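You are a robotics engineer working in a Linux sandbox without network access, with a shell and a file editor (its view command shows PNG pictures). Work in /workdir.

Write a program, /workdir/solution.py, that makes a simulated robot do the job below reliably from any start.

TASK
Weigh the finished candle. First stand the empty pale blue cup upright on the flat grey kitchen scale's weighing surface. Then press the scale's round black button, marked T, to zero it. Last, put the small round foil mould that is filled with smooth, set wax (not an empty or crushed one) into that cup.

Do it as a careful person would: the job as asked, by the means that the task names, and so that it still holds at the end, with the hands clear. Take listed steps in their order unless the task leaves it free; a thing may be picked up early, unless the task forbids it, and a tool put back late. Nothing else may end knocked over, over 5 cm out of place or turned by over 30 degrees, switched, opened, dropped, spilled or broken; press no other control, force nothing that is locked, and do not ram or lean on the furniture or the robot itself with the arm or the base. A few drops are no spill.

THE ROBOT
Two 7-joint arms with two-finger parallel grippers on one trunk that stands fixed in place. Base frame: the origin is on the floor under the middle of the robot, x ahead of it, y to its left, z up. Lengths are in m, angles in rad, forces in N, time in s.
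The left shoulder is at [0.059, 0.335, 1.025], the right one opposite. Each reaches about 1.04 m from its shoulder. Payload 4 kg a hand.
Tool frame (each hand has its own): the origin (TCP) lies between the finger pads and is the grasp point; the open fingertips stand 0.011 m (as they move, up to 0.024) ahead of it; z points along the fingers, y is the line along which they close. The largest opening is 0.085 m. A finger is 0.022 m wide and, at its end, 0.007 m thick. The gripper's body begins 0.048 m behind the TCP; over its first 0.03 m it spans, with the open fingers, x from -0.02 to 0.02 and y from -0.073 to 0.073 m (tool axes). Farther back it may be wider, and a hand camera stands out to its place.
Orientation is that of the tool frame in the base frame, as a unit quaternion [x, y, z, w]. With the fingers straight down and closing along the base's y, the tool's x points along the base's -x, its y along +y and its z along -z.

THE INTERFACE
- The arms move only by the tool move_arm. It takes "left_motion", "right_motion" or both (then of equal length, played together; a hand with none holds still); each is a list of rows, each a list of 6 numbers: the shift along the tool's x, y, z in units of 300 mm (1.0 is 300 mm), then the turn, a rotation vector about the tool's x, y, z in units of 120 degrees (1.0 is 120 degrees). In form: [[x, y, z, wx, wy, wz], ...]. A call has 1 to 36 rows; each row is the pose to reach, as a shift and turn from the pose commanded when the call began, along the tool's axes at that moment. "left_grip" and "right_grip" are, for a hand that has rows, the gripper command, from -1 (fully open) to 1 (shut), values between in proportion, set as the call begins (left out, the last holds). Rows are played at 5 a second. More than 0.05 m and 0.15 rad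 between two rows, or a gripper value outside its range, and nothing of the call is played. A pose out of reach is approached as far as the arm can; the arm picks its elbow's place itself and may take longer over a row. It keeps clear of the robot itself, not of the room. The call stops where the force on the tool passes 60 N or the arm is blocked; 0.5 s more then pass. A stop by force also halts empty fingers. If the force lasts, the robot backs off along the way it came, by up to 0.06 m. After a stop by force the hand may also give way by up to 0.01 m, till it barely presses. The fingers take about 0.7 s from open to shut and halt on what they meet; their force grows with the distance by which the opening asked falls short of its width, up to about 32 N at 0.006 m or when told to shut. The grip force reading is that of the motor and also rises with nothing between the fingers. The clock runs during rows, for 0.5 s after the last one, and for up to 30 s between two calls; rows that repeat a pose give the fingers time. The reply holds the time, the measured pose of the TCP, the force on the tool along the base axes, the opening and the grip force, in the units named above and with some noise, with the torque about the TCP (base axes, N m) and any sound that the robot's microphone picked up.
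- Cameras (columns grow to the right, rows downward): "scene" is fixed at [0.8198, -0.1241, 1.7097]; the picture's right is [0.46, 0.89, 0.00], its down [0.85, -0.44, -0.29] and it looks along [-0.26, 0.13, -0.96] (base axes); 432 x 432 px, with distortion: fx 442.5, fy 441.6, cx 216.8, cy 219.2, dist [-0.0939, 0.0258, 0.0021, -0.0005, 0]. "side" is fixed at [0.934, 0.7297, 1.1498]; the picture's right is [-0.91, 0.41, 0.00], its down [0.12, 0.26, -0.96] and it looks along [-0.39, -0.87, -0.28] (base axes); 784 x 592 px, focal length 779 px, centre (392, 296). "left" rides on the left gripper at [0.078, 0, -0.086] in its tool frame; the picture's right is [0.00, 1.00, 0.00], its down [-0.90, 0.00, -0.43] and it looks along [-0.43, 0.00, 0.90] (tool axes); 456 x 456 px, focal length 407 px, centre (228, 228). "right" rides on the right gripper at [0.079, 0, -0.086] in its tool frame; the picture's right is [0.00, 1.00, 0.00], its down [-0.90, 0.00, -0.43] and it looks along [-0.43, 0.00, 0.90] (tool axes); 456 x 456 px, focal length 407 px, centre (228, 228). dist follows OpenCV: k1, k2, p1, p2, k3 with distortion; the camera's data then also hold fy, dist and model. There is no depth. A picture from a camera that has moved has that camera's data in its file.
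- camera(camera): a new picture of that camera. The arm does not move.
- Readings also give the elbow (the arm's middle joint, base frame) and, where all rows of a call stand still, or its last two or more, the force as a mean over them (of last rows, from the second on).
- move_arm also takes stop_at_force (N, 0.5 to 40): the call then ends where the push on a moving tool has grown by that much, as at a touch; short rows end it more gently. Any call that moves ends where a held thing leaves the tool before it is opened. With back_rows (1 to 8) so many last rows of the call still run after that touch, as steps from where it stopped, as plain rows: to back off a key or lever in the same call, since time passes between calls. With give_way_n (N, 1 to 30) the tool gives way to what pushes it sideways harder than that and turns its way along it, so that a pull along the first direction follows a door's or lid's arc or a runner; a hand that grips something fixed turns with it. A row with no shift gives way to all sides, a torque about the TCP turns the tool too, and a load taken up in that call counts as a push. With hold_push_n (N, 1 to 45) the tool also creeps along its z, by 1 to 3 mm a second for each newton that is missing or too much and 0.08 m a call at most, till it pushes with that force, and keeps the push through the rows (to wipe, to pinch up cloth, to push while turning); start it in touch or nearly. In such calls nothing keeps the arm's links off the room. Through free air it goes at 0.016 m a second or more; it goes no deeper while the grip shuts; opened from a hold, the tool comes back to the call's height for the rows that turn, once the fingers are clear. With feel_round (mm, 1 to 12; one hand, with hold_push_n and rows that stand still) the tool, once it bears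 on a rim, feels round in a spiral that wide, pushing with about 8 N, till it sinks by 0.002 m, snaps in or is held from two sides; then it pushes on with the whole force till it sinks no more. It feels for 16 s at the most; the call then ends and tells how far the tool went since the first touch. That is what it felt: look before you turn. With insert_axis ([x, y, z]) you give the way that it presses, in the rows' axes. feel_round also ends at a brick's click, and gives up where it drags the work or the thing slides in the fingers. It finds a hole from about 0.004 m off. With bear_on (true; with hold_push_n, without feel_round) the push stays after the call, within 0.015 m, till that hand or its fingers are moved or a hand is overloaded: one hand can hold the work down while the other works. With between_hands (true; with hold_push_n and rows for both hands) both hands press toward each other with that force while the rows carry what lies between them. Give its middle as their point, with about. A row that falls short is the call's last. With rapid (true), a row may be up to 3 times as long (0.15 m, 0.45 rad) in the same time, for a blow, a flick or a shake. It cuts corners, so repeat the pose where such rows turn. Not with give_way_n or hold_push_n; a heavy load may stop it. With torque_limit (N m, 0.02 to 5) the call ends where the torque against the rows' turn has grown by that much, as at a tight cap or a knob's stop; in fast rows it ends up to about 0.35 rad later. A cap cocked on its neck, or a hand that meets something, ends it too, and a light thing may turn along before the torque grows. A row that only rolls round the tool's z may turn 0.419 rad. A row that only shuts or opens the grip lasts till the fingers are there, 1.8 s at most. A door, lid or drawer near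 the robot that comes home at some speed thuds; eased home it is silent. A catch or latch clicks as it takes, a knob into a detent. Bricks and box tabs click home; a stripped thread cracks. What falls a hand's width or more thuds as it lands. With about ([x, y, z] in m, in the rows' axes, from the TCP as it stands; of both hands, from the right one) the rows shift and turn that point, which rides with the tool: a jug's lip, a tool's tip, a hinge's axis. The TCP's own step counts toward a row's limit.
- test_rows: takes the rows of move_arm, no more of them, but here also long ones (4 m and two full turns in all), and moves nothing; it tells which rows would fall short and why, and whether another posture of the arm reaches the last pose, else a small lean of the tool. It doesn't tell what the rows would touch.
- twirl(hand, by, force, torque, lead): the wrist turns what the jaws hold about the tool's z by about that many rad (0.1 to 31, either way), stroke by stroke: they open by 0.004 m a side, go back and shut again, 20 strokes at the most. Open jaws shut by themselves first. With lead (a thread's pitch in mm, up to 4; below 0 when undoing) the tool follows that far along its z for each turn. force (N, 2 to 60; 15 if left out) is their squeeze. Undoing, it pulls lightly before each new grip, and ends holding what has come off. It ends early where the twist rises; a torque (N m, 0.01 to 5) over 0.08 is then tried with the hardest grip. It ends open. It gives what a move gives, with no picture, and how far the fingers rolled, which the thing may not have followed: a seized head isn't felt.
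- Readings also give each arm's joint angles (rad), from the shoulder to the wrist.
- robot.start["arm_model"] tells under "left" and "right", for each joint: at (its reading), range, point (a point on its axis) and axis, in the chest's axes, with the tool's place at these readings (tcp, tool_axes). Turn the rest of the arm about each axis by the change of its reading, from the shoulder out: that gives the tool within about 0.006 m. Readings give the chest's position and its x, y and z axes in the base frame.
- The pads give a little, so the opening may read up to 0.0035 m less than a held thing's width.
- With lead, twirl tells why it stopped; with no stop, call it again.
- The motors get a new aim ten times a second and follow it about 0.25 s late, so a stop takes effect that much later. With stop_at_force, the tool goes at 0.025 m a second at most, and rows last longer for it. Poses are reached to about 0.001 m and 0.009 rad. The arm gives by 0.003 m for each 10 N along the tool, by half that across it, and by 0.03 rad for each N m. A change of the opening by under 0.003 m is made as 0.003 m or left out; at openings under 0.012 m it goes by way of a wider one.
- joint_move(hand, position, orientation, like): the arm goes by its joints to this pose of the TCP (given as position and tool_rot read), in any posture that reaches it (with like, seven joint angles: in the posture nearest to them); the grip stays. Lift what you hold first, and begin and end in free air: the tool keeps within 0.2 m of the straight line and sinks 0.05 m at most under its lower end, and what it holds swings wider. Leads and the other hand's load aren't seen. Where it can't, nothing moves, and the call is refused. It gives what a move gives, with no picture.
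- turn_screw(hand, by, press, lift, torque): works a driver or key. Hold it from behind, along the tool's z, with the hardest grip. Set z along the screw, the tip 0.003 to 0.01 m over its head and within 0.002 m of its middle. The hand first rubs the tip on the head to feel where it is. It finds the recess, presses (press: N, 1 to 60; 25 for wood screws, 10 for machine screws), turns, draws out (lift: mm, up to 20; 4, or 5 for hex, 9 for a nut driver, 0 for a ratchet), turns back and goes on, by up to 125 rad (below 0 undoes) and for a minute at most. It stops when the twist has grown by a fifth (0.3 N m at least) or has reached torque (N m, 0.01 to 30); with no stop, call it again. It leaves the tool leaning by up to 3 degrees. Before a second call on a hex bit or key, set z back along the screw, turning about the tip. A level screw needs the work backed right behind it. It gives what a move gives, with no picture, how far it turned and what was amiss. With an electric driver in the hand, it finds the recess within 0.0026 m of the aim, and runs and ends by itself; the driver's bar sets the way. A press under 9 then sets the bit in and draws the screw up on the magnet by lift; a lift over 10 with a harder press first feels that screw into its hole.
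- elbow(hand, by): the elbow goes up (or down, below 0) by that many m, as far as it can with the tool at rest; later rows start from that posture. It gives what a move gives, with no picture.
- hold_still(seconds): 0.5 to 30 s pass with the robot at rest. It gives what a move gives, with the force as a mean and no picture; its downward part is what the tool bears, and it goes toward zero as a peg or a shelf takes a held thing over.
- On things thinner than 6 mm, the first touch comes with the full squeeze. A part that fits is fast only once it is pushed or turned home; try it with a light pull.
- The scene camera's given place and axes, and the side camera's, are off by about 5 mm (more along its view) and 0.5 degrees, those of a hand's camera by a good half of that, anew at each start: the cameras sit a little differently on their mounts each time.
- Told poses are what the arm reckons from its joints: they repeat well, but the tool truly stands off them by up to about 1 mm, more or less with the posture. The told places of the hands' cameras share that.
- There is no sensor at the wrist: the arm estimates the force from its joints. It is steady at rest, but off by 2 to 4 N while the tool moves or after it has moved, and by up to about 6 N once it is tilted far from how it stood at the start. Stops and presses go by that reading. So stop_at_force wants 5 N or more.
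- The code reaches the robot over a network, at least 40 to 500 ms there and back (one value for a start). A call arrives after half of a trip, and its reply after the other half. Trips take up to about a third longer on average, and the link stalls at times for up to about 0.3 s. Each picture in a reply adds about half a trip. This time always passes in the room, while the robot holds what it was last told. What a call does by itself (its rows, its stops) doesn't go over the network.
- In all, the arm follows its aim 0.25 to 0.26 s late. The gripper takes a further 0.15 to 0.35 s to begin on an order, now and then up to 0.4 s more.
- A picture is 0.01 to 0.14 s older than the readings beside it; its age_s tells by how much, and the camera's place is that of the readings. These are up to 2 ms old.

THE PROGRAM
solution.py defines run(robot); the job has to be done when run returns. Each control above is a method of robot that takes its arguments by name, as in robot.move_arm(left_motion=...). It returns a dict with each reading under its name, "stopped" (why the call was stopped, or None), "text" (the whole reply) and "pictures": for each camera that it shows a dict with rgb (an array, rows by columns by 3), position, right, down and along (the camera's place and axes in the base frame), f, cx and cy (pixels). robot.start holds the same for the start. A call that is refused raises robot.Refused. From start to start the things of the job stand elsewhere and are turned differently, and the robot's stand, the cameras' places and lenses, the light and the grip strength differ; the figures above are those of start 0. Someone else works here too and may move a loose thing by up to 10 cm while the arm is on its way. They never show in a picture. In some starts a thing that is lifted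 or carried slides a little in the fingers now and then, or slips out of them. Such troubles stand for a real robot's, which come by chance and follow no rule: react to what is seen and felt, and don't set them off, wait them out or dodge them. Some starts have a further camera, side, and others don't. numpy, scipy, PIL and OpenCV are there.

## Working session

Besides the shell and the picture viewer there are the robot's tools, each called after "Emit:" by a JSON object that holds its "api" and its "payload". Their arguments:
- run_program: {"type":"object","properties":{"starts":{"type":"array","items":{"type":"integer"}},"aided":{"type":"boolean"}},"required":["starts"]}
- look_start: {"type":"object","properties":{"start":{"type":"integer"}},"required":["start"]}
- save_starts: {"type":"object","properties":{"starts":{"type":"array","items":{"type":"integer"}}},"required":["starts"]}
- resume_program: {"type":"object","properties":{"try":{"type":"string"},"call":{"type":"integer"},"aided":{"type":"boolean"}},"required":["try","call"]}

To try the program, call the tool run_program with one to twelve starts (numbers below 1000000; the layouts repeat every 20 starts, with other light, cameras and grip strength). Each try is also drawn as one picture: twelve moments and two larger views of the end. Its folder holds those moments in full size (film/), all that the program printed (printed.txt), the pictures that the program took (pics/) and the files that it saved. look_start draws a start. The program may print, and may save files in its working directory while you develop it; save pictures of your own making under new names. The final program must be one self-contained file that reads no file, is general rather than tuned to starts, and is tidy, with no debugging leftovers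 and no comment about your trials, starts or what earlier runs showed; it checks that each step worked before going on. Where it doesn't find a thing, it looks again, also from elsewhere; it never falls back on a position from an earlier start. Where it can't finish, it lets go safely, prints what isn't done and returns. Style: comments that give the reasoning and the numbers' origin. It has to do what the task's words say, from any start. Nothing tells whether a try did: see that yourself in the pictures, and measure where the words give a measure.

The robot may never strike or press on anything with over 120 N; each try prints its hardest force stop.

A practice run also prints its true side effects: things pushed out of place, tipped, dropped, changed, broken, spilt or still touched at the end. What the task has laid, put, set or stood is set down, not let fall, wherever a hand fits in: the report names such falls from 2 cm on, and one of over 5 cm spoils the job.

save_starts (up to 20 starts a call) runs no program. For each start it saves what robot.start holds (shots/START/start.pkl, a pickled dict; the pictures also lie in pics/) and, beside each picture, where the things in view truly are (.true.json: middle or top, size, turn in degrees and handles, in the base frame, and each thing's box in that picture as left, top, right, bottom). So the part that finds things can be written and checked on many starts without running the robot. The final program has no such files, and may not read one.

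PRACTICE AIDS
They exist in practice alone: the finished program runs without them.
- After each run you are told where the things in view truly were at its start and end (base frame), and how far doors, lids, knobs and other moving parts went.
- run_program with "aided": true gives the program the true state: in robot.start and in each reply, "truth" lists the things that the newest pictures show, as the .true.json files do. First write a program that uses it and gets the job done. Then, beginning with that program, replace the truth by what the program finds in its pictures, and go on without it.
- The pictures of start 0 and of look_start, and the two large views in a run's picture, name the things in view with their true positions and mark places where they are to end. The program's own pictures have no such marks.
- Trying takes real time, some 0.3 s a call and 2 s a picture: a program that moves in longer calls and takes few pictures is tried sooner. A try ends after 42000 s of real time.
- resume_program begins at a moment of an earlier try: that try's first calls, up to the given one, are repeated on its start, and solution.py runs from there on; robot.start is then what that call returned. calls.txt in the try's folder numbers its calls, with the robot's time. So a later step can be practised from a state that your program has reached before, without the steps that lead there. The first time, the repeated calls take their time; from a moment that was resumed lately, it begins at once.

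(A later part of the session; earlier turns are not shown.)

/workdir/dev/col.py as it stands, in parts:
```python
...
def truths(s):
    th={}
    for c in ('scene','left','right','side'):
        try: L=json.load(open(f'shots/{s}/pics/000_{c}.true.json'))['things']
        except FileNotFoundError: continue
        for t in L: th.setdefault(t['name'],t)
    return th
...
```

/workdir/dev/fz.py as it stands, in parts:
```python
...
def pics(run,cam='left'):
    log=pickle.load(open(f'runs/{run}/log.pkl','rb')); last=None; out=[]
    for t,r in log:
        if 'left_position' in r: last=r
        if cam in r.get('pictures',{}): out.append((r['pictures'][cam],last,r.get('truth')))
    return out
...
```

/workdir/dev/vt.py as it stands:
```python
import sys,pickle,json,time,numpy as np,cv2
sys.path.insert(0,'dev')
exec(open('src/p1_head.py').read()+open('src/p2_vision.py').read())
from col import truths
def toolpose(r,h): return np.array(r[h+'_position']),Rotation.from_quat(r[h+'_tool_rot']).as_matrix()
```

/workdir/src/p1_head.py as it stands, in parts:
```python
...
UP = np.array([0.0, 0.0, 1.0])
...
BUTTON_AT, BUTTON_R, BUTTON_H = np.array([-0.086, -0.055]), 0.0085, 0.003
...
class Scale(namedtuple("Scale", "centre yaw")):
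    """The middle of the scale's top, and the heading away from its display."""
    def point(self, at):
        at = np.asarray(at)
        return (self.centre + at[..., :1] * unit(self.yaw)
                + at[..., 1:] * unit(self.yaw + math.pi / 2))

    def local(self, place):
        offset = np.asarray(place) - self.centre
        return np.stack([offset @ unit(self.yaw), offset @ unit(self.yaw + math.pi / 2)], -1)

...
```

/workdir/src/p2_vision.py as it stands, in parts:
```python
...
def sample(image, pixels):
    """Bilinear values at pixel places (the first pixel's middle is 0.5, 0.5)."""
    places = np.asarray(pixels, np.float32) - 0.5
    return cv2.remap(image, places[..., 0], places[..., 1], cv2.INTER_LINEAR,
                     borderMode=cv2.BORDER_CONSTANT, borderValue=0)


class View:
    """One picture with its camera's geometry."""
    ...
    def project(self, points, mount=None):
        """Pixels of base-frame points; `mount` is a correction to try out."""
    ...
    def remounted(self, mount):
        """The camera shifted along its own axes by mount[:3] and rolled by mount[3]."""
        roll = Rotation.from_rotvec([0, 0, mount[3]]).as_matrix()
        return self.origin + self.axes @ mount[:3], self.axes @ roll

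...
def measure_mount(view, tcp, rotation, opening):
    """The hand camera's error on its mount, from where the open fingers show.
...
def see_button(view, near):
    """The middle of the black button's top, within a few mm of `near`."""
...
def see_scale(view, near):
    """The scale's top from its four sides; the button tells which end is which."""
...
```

View /workdir/dev/z.png

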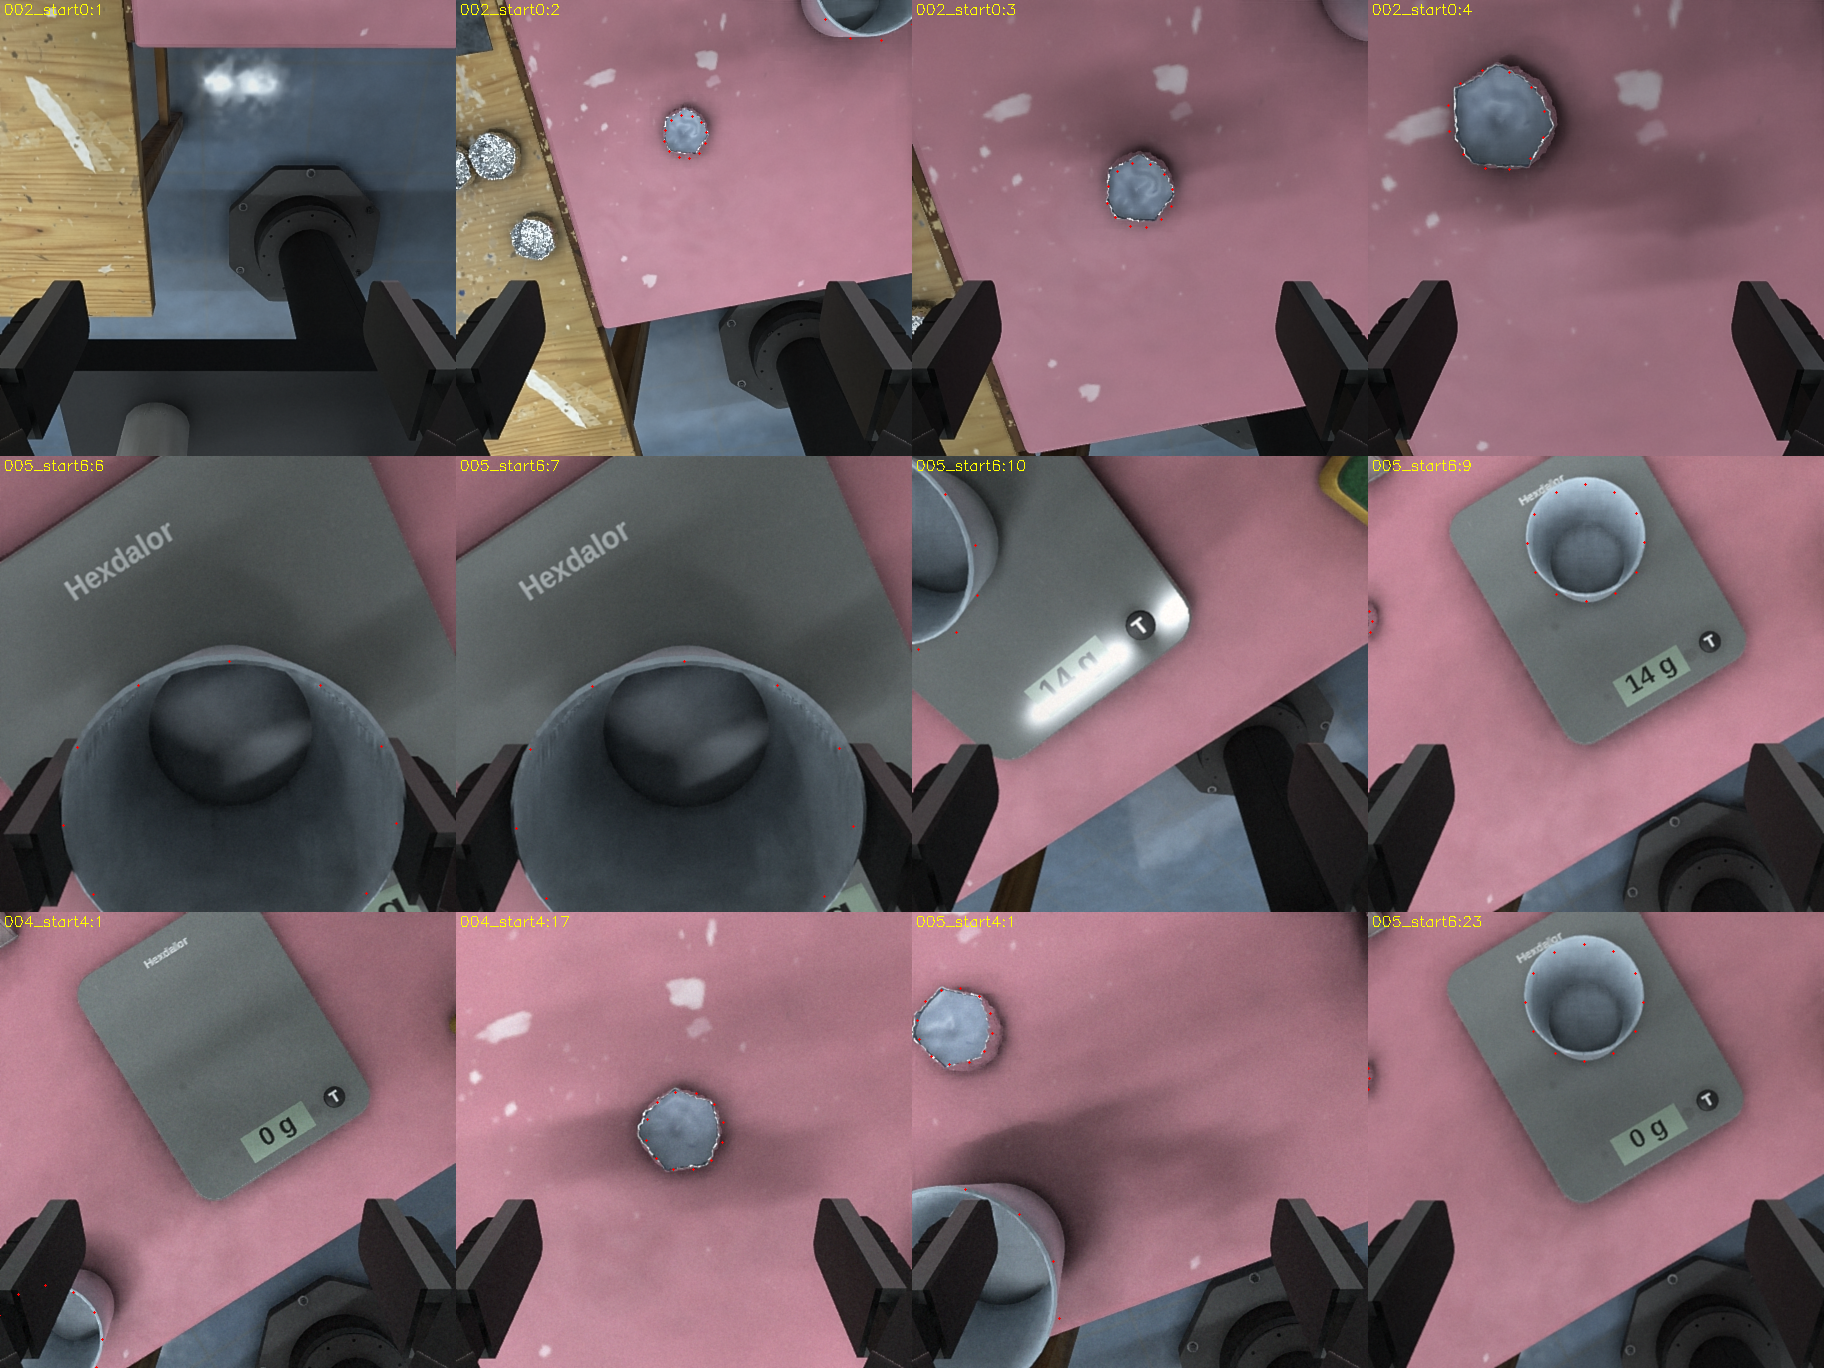

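```bash
cd /workdir; cat > dev/t_n.py <<'EOF'
exec(open('dev/vt.py').read())
np.set_printoptions(linewidth=200,suppress=True,precision=3)
d=pickle.load(open('shots/0/start.pkl','rb'))
print({k:(v if k not in('pictures','text','arm_model') else '') for k,v in d.items()})
print(json.dumps(d['arm_model'],default=lambda x:np.asarray(x).tolist())[:2500])
th=truths(0); pan=np.array(th['kitchen scale pan']['top'])
for k,t in th.items(): print(k,{a:b for a,b in t.items() if a not in('name','box')})
for s in range(20):
    th=truths(s); d=pickle.load(open(f'shots/{s}/start.pkl','rb')); c=np.array(th['kitchen scale pan']['top'])-[0.018,0,0]
    print(s,'scale',c[:2],'cup',np.array(th['weighing cup']['centre'])[:2]-c[:2],'mould',np.array(th['wax-filled foil mould']['centre'])[:2]-c[:2],d['left_position'],d['right_position'],d['chest position'],d['left_joint angles'][6],d['right_joint angles'][6])
EOF
python dev/t_n.py
```

```text
{'stopped': None, 'text': '', 'clock': 0.0, 'left_position': [0.492, 0.2313, 1.0581], 'left_tool_rot': [0.0, 1.0, -0.002, 0.001], 'left_ft_force': [0.0, 0.0, 0.0], 'left_wrist_torque': [0.0, 0.0, 0.0], 'left_opening': 0.0851, 'left_finger_force': 0.0, 'left_joint angles': [-0.204, 0.391, -0.637, 1.412, 0.23, 1.41, 2.709], 'left_elbow': [0.2121, 0.3679, 1.415], 'right_position': [0.4339, -0.1518, 1.1411], 'right_tool_rot': [0.0, 1.0, 0.0, 0.0], 'right_ft_force': [0.0, 0.0, 0.0], 'right_wrist_torque': [0.0, 0.0, 0.0], 'right_opening': 0.0851, 'right_finger_force': 0.2, 'right_joint angles': [-0.009, 0.304, -0.66, 1.258, 0.183, 1.641, 2.525], 'right_elbow': [0.1821, -0.3381, 1.4281], 'chest position': [0.0001, -0.0, 1.0249], 'chest axes': [[1.0, -0.0002, 0.0], [0.0002, 1.0, 0.0], [0.0, 0.0, 1.0]], 'pictures': '', 'arm_model': ''}
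{"left": {"at": [-0.20438, 0.39043, -0.63687, 1.41232, 0.22951, 1.41092, 2.70927], "range": [[-3.05433, 3.05433], [-2.19911, 2.19911], [-3.05433, 3.05433], [0.03491, 2.53073], [-3.05433, 3.05433], [-2.04204, 2.04204], [-3.05433, 3.05433]], "point": [[0.06, 0.33, -0.1284], [0.0589, 0.3353, 0.0], [0.136, 0.3578, 0.1945], [0.212, 0.3683, 0.3905], [0.3966, 0.2763, 0.3594], [0.4915, 0.2323, 0.3429], [0.4918, 0.2317, 0.1754]], "axis": [[0.0, 0.0, -1.0], [-0.203, 0.9792, 0.0], [0.3727, 0.0773, 0.9247], [0.3753, 0.8988, -0.2263], [0.8969, -0.4138, -0.1562], [0.4187, 0.9081, -0.0016], [0.0021, -0.0027, -1.0]], "slides": [false, false, false, false, false, false, false], "tcp": [0.4921, 0.2313, 0.0334], "tool_axes": [[-1.0, -0.0003, -0.0021], [-0.0002, 1.0, -0.0027], [0.0021, -0.0027, -1.0]]}, "right": {"at": [-0.00942, 0.30281, -0.65956, 1.25803, 0.18396, 1.64061, 2.52619], "range": [[-3.05433, 3.05433], [-2.19911, 2.19911], [-3.05433, 3.05433], [0.03491, 2.53073], [-3.05433, 3.05433], [-2.04204, 2.04204], [-3.05433, 3.05433]], "point": [[0.06, -0.33, -0.1284], [0.06, -0.3354, 0.0], [0.1226, -0.3423, 0.2008], [0.1817, -0.3379, 0.4028], [0.3479, -0.2129, 0.4184], [0.4341, -0.1518, 0.4258], [0.4339, -0.1516, 0.2583]], "axis": [[0.0, 0.0, 1.0], [0.0095, 1.0, 0.0], [-0.2982, 0.0028, -0.9545], [-0.5773, 0.7958, 0.1828], [-0.815, -0.5753, -0.0695], [-0.5767, 0.8169, 0.0003], [0.0005, -0.0001, 1.0]], "slides": [false, false, false, false, false, false, false], "tcp": [0.4339, -0.1516, 0.1163], "tool_axes": [[-1.0, 0.0006, 0.0005], [0.0006, 1.0, 0.0001], [-0.0005, 0.0001, -1.0]]}}
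weighing cup {'centre': [0.806, 0.054, 0.794], 'size': [0.08, 0.08, 0.06], 'yaw': -39.0, 'tilt': 0, 'foot_top_z': [0.764, 0.824]}
kitchen scale pan {'top': [0.768, -0.1, 0.782], 'size': [0.146, 0.14], 'yaw': -90.0}
kitchen scale tare button {'centre': [0.664, -0.155, 0.783], 'handles': [[0.664, -0.155, 0.785]], 'moves': 'slides', 'axis': [0.0, 0.0, -1.0], 'now': -0.0, 'shut_open': [0.0, 0.002]}
wax-filled foil mould {'centre': [0.728, 0.193, 0.771], 'size': [0.039, 0.039, 0.014], 'yaw': -158.0, 'tilt': 0, 'foot_top_z': [0.764, 0.778]}
foil mould {'centre': [0.664, 0.345, 0.767], 'size': [0.039, 0.039, 0.014], 'yaw': 58.0, 'tilt': 0, 'foot_top_z': [0.76, 0.774]}
0 scale [ 0.75 -0.1 ] cup [0.056 0.154] mould [-0.022  0.293] [0.492, 0.2313, 1.0581] [0.4339, -0.1518, 1.1411] [0.0001, -0.0, 1.0249] 2.709 2.525
1 scale [ 0.7  -0.05] cup [-0.019  0.342] mould [-0.132  0.242] [0.386, 0.2503, 1.1092] [0.4387, -0.1374, 1.0969] [0.0, 0.0001, 1.0249] 2.246 2.489
2 scale [ 0.7  -0.05] cup [0.083 0.286] mould [-0.157  0.103] [0.4892, 0.2363, 1.0468] [0.4439, -0.1186, 1.0588] [0.0, -0.0, 1.0248] 2.695 2.45
3 scale [ 0.7  -0.05] cup [-0.043  0.318] mould [-0.036  0.161] [0.5011, 0.3776, 1.074] [0.4359, -0.1456, 1.1199] [0.0001, 0.0002, 1.0247] -2.681 2.532
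4 scale [ 0.75 -0.1 ] cup [-0.123  0.227] mould [-0.033  0.282] [0.4202, 0.1856, 1.1011] [0.5126, -0.1805, 1.0454] [0.0, 0.0001, 1.0249] 2.635 2.524
5 scale [ 0.7  -0.05] cup [-0.058  0.212] mould [-0.114  0.352] [0.4763, 0.2623, 1.0556] [0.3689, -0.0725, 1.1447] [0.0, -0.0002, 1.0249] 2.752 2.442
6 scale [ 0.7  -0.05] cup [-0.07   0.237] mould [0.083 0.191] [0.3829, 0.2541, 1.1377] [0.5141, -0.1758, 1.0463] [0.0, 0.0002, 1.0248] 2.217 2.52
7 scale [ 0.75 -0.05] cup [-0.123  0.294] mould [0.027 0.29 ] [0.4084, 0.2112, 1.0958] [0.3725, -0.0583, 1.1359] [-0.0, -0.0001, 1.025] 2.698 2.426
8 scale [0.75 0.  ] cup [0.053 0.312] mould [-0.161  0.165] [0.3912, 0.241, 1.124] [0.3733, -0.0457, 1.0801] [-0.0001, 0.0, 1.0247] 2.855 2.358
9 scale [ 0.7 -0.1] cup [-0.116  0.349] mould [0.002 0.256] [0.483, 0.2487, 1.0549] [0.4501, -0.0931, 1.0961] [-0.0, 0.0, 1.0248] 2.829 2.477
10 scale [ 0.7 -0.1] cup [0.049 0.211] mould [-0.17   0.193] [0.5124, 0.1789, 1.0375] [0.496, -0.2212, 1.0478] [-0.0, 0.0001, 1.0247] 2.548 2.597
11 scale [ 0.7  -0.05] cup [0.011 0.312] mould [0.012 0.164] [0.4547, 0.2976, 1.108] [0.4446, -0.1179, 1.1188] [0.0001, -0.0002, 1.0248] 2.641 2.503
12 scale [ 0.75 -0.05] cup [-0.155  0.294] mould [-0.177  0.056] [0.3994, 0.2277, 1.1252] [0.4505, -0.0927, 1.0546] [-0.0001, -0.0001, 1.0248] 2.346 2.47
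13 scale [ 0.7  -0.05] cup [-0.009  0.264] mould [-0.158  0.246] [0.5059, 0.3709, 1.0717] [0.4324, -0.1567, 1.099] [0.0, -0.0, 1.0249] -2.621 2.52
14 scale [ 0.75 -0.05] cup [0.07  0.289] mould [-0.149  0.151] [0.4167, 0.1937, 1.0833] [0.5123, -0.1809, 1.0472] [-0.0002, 0.0001, 1.0246] 2.669 2.531
15 scale [ 0.7 -0.1] cup [0.046 0.311] mould [0.104 0.19 ] [0.2948, 0.5881, 1.1167] [0.4386, -0.1379, 1.0588] [-0.0001, 0.0002, 1.0248] -2.307 2.466
16 scale [ 0.75 -0.05] cup [-0.152  0.282] mould [0.011 0.336] [0.4813, 0.364, 1.1138] [0.4454, -0.1153, 1.0771] [-0.0, 0.0002, 1.0249] -2.752 2.503
17 scale [0.7 0. ] cup [-0.143  0.33 ] mould [-0.048  0.281] [0.4488, 0.4376, 1.0859] [0.3752, -0.0293, 1.0498] [0.0001, -0.0001, 1.0248] -2.78 2.353
18 scale [ 0.7 -0.1] cup [0.098 0.16 ] mould [-0.044  0.295] [0.4258, 0.1738, 1.1042] [0.4181, -0.19, 1.086] [-0.0001, -0.0, 1.0247] 2.58 2.485
19 scale [ 0.75 -0.05] cup [-0.047  0.265] mould [-0.092  0.357] [0.4047, 0.2187, 1.091] [0.4484, -0.102, 1.1048] [-0.0, 0.0, 1.0249] 2.712 2.484
```

View /workdir/start0/pics/000_scene.png

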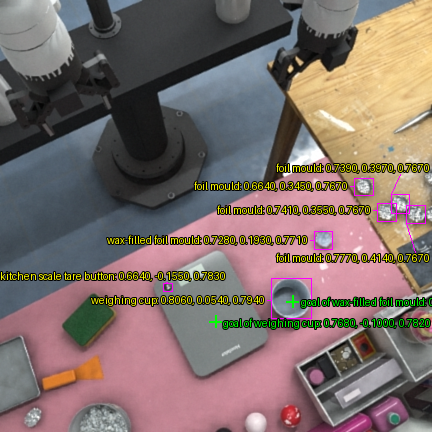

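```bash
cd /workdir; cat > dev/t_d.py <<'EOF'
exec(open('dev/vt.py').read())
from fz import pics
ims=[]
for a in ('005_start6:9','005_start6:23','004_start4:1','004_start4:27','005_start6:12'):
    run,i=a.split(':'); L=pics(run); pic,last,tr=L[int(i)]
    v0=View(L[0][0]); m=measure_mount(v0,*toolpose(L[0][1],'left'),0.0851)
    v=View(pic); v.origin,v.axes=v.remounted(m)
    c=np.array([t for t in (tr['things'] if isinstance(tr,dict) else tr) if t['name']=='kitchen scale pan'][0]['top'])-[0.018,0,0]
    sc=see_scale(v,c) or Scale(c,0.)
    x,y=np.meshgrid(np.arange(-0.06,-0.115,-0.0002),np.arange(0.09,-0.09,-0.0002),indexing='ij')
    im=sample(v.rgb,v.project(sc.point(np.stack([x,y],-1)))).astype('uint8')[:,:,::-1].copy()
    for yy in np.arange(-0.08,0.081,0.01): cv2.line(im,(int((0.09-yy)/0.0002),0),(int((0.09-yy)/0.0002),12 if abs(yy)>1e-6 else 30),(0,0,255),1)
    for xx in np.arange(-0.07,-0.111,-0.01): cv2.line(im,(0,int((-0.06-xx)/0.0002)),(250,int((-0.06-xx)/0.0002)),(0,0,255),1)
    ims.append(im); b=see_button(v,sc.point(BUTTON_AT)+BUTTON_H*UP); print(a,None if b is None else sc.local(b))
cv2.imwrite('dev/z.png',np.vstack(ims))
EOF
python dev/t_d.py
```

```text
005_start6:9 [-0.08604018 -0.05456942]
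005_start6:23 [-0.08607961 -0.05478587]
004_start4:1 [-0.08609297 -0.05511679]
004_start4:27 [-0.08606528 -0.05443998]
005_start6:12 [-0.08360704 -0.05692147]
```

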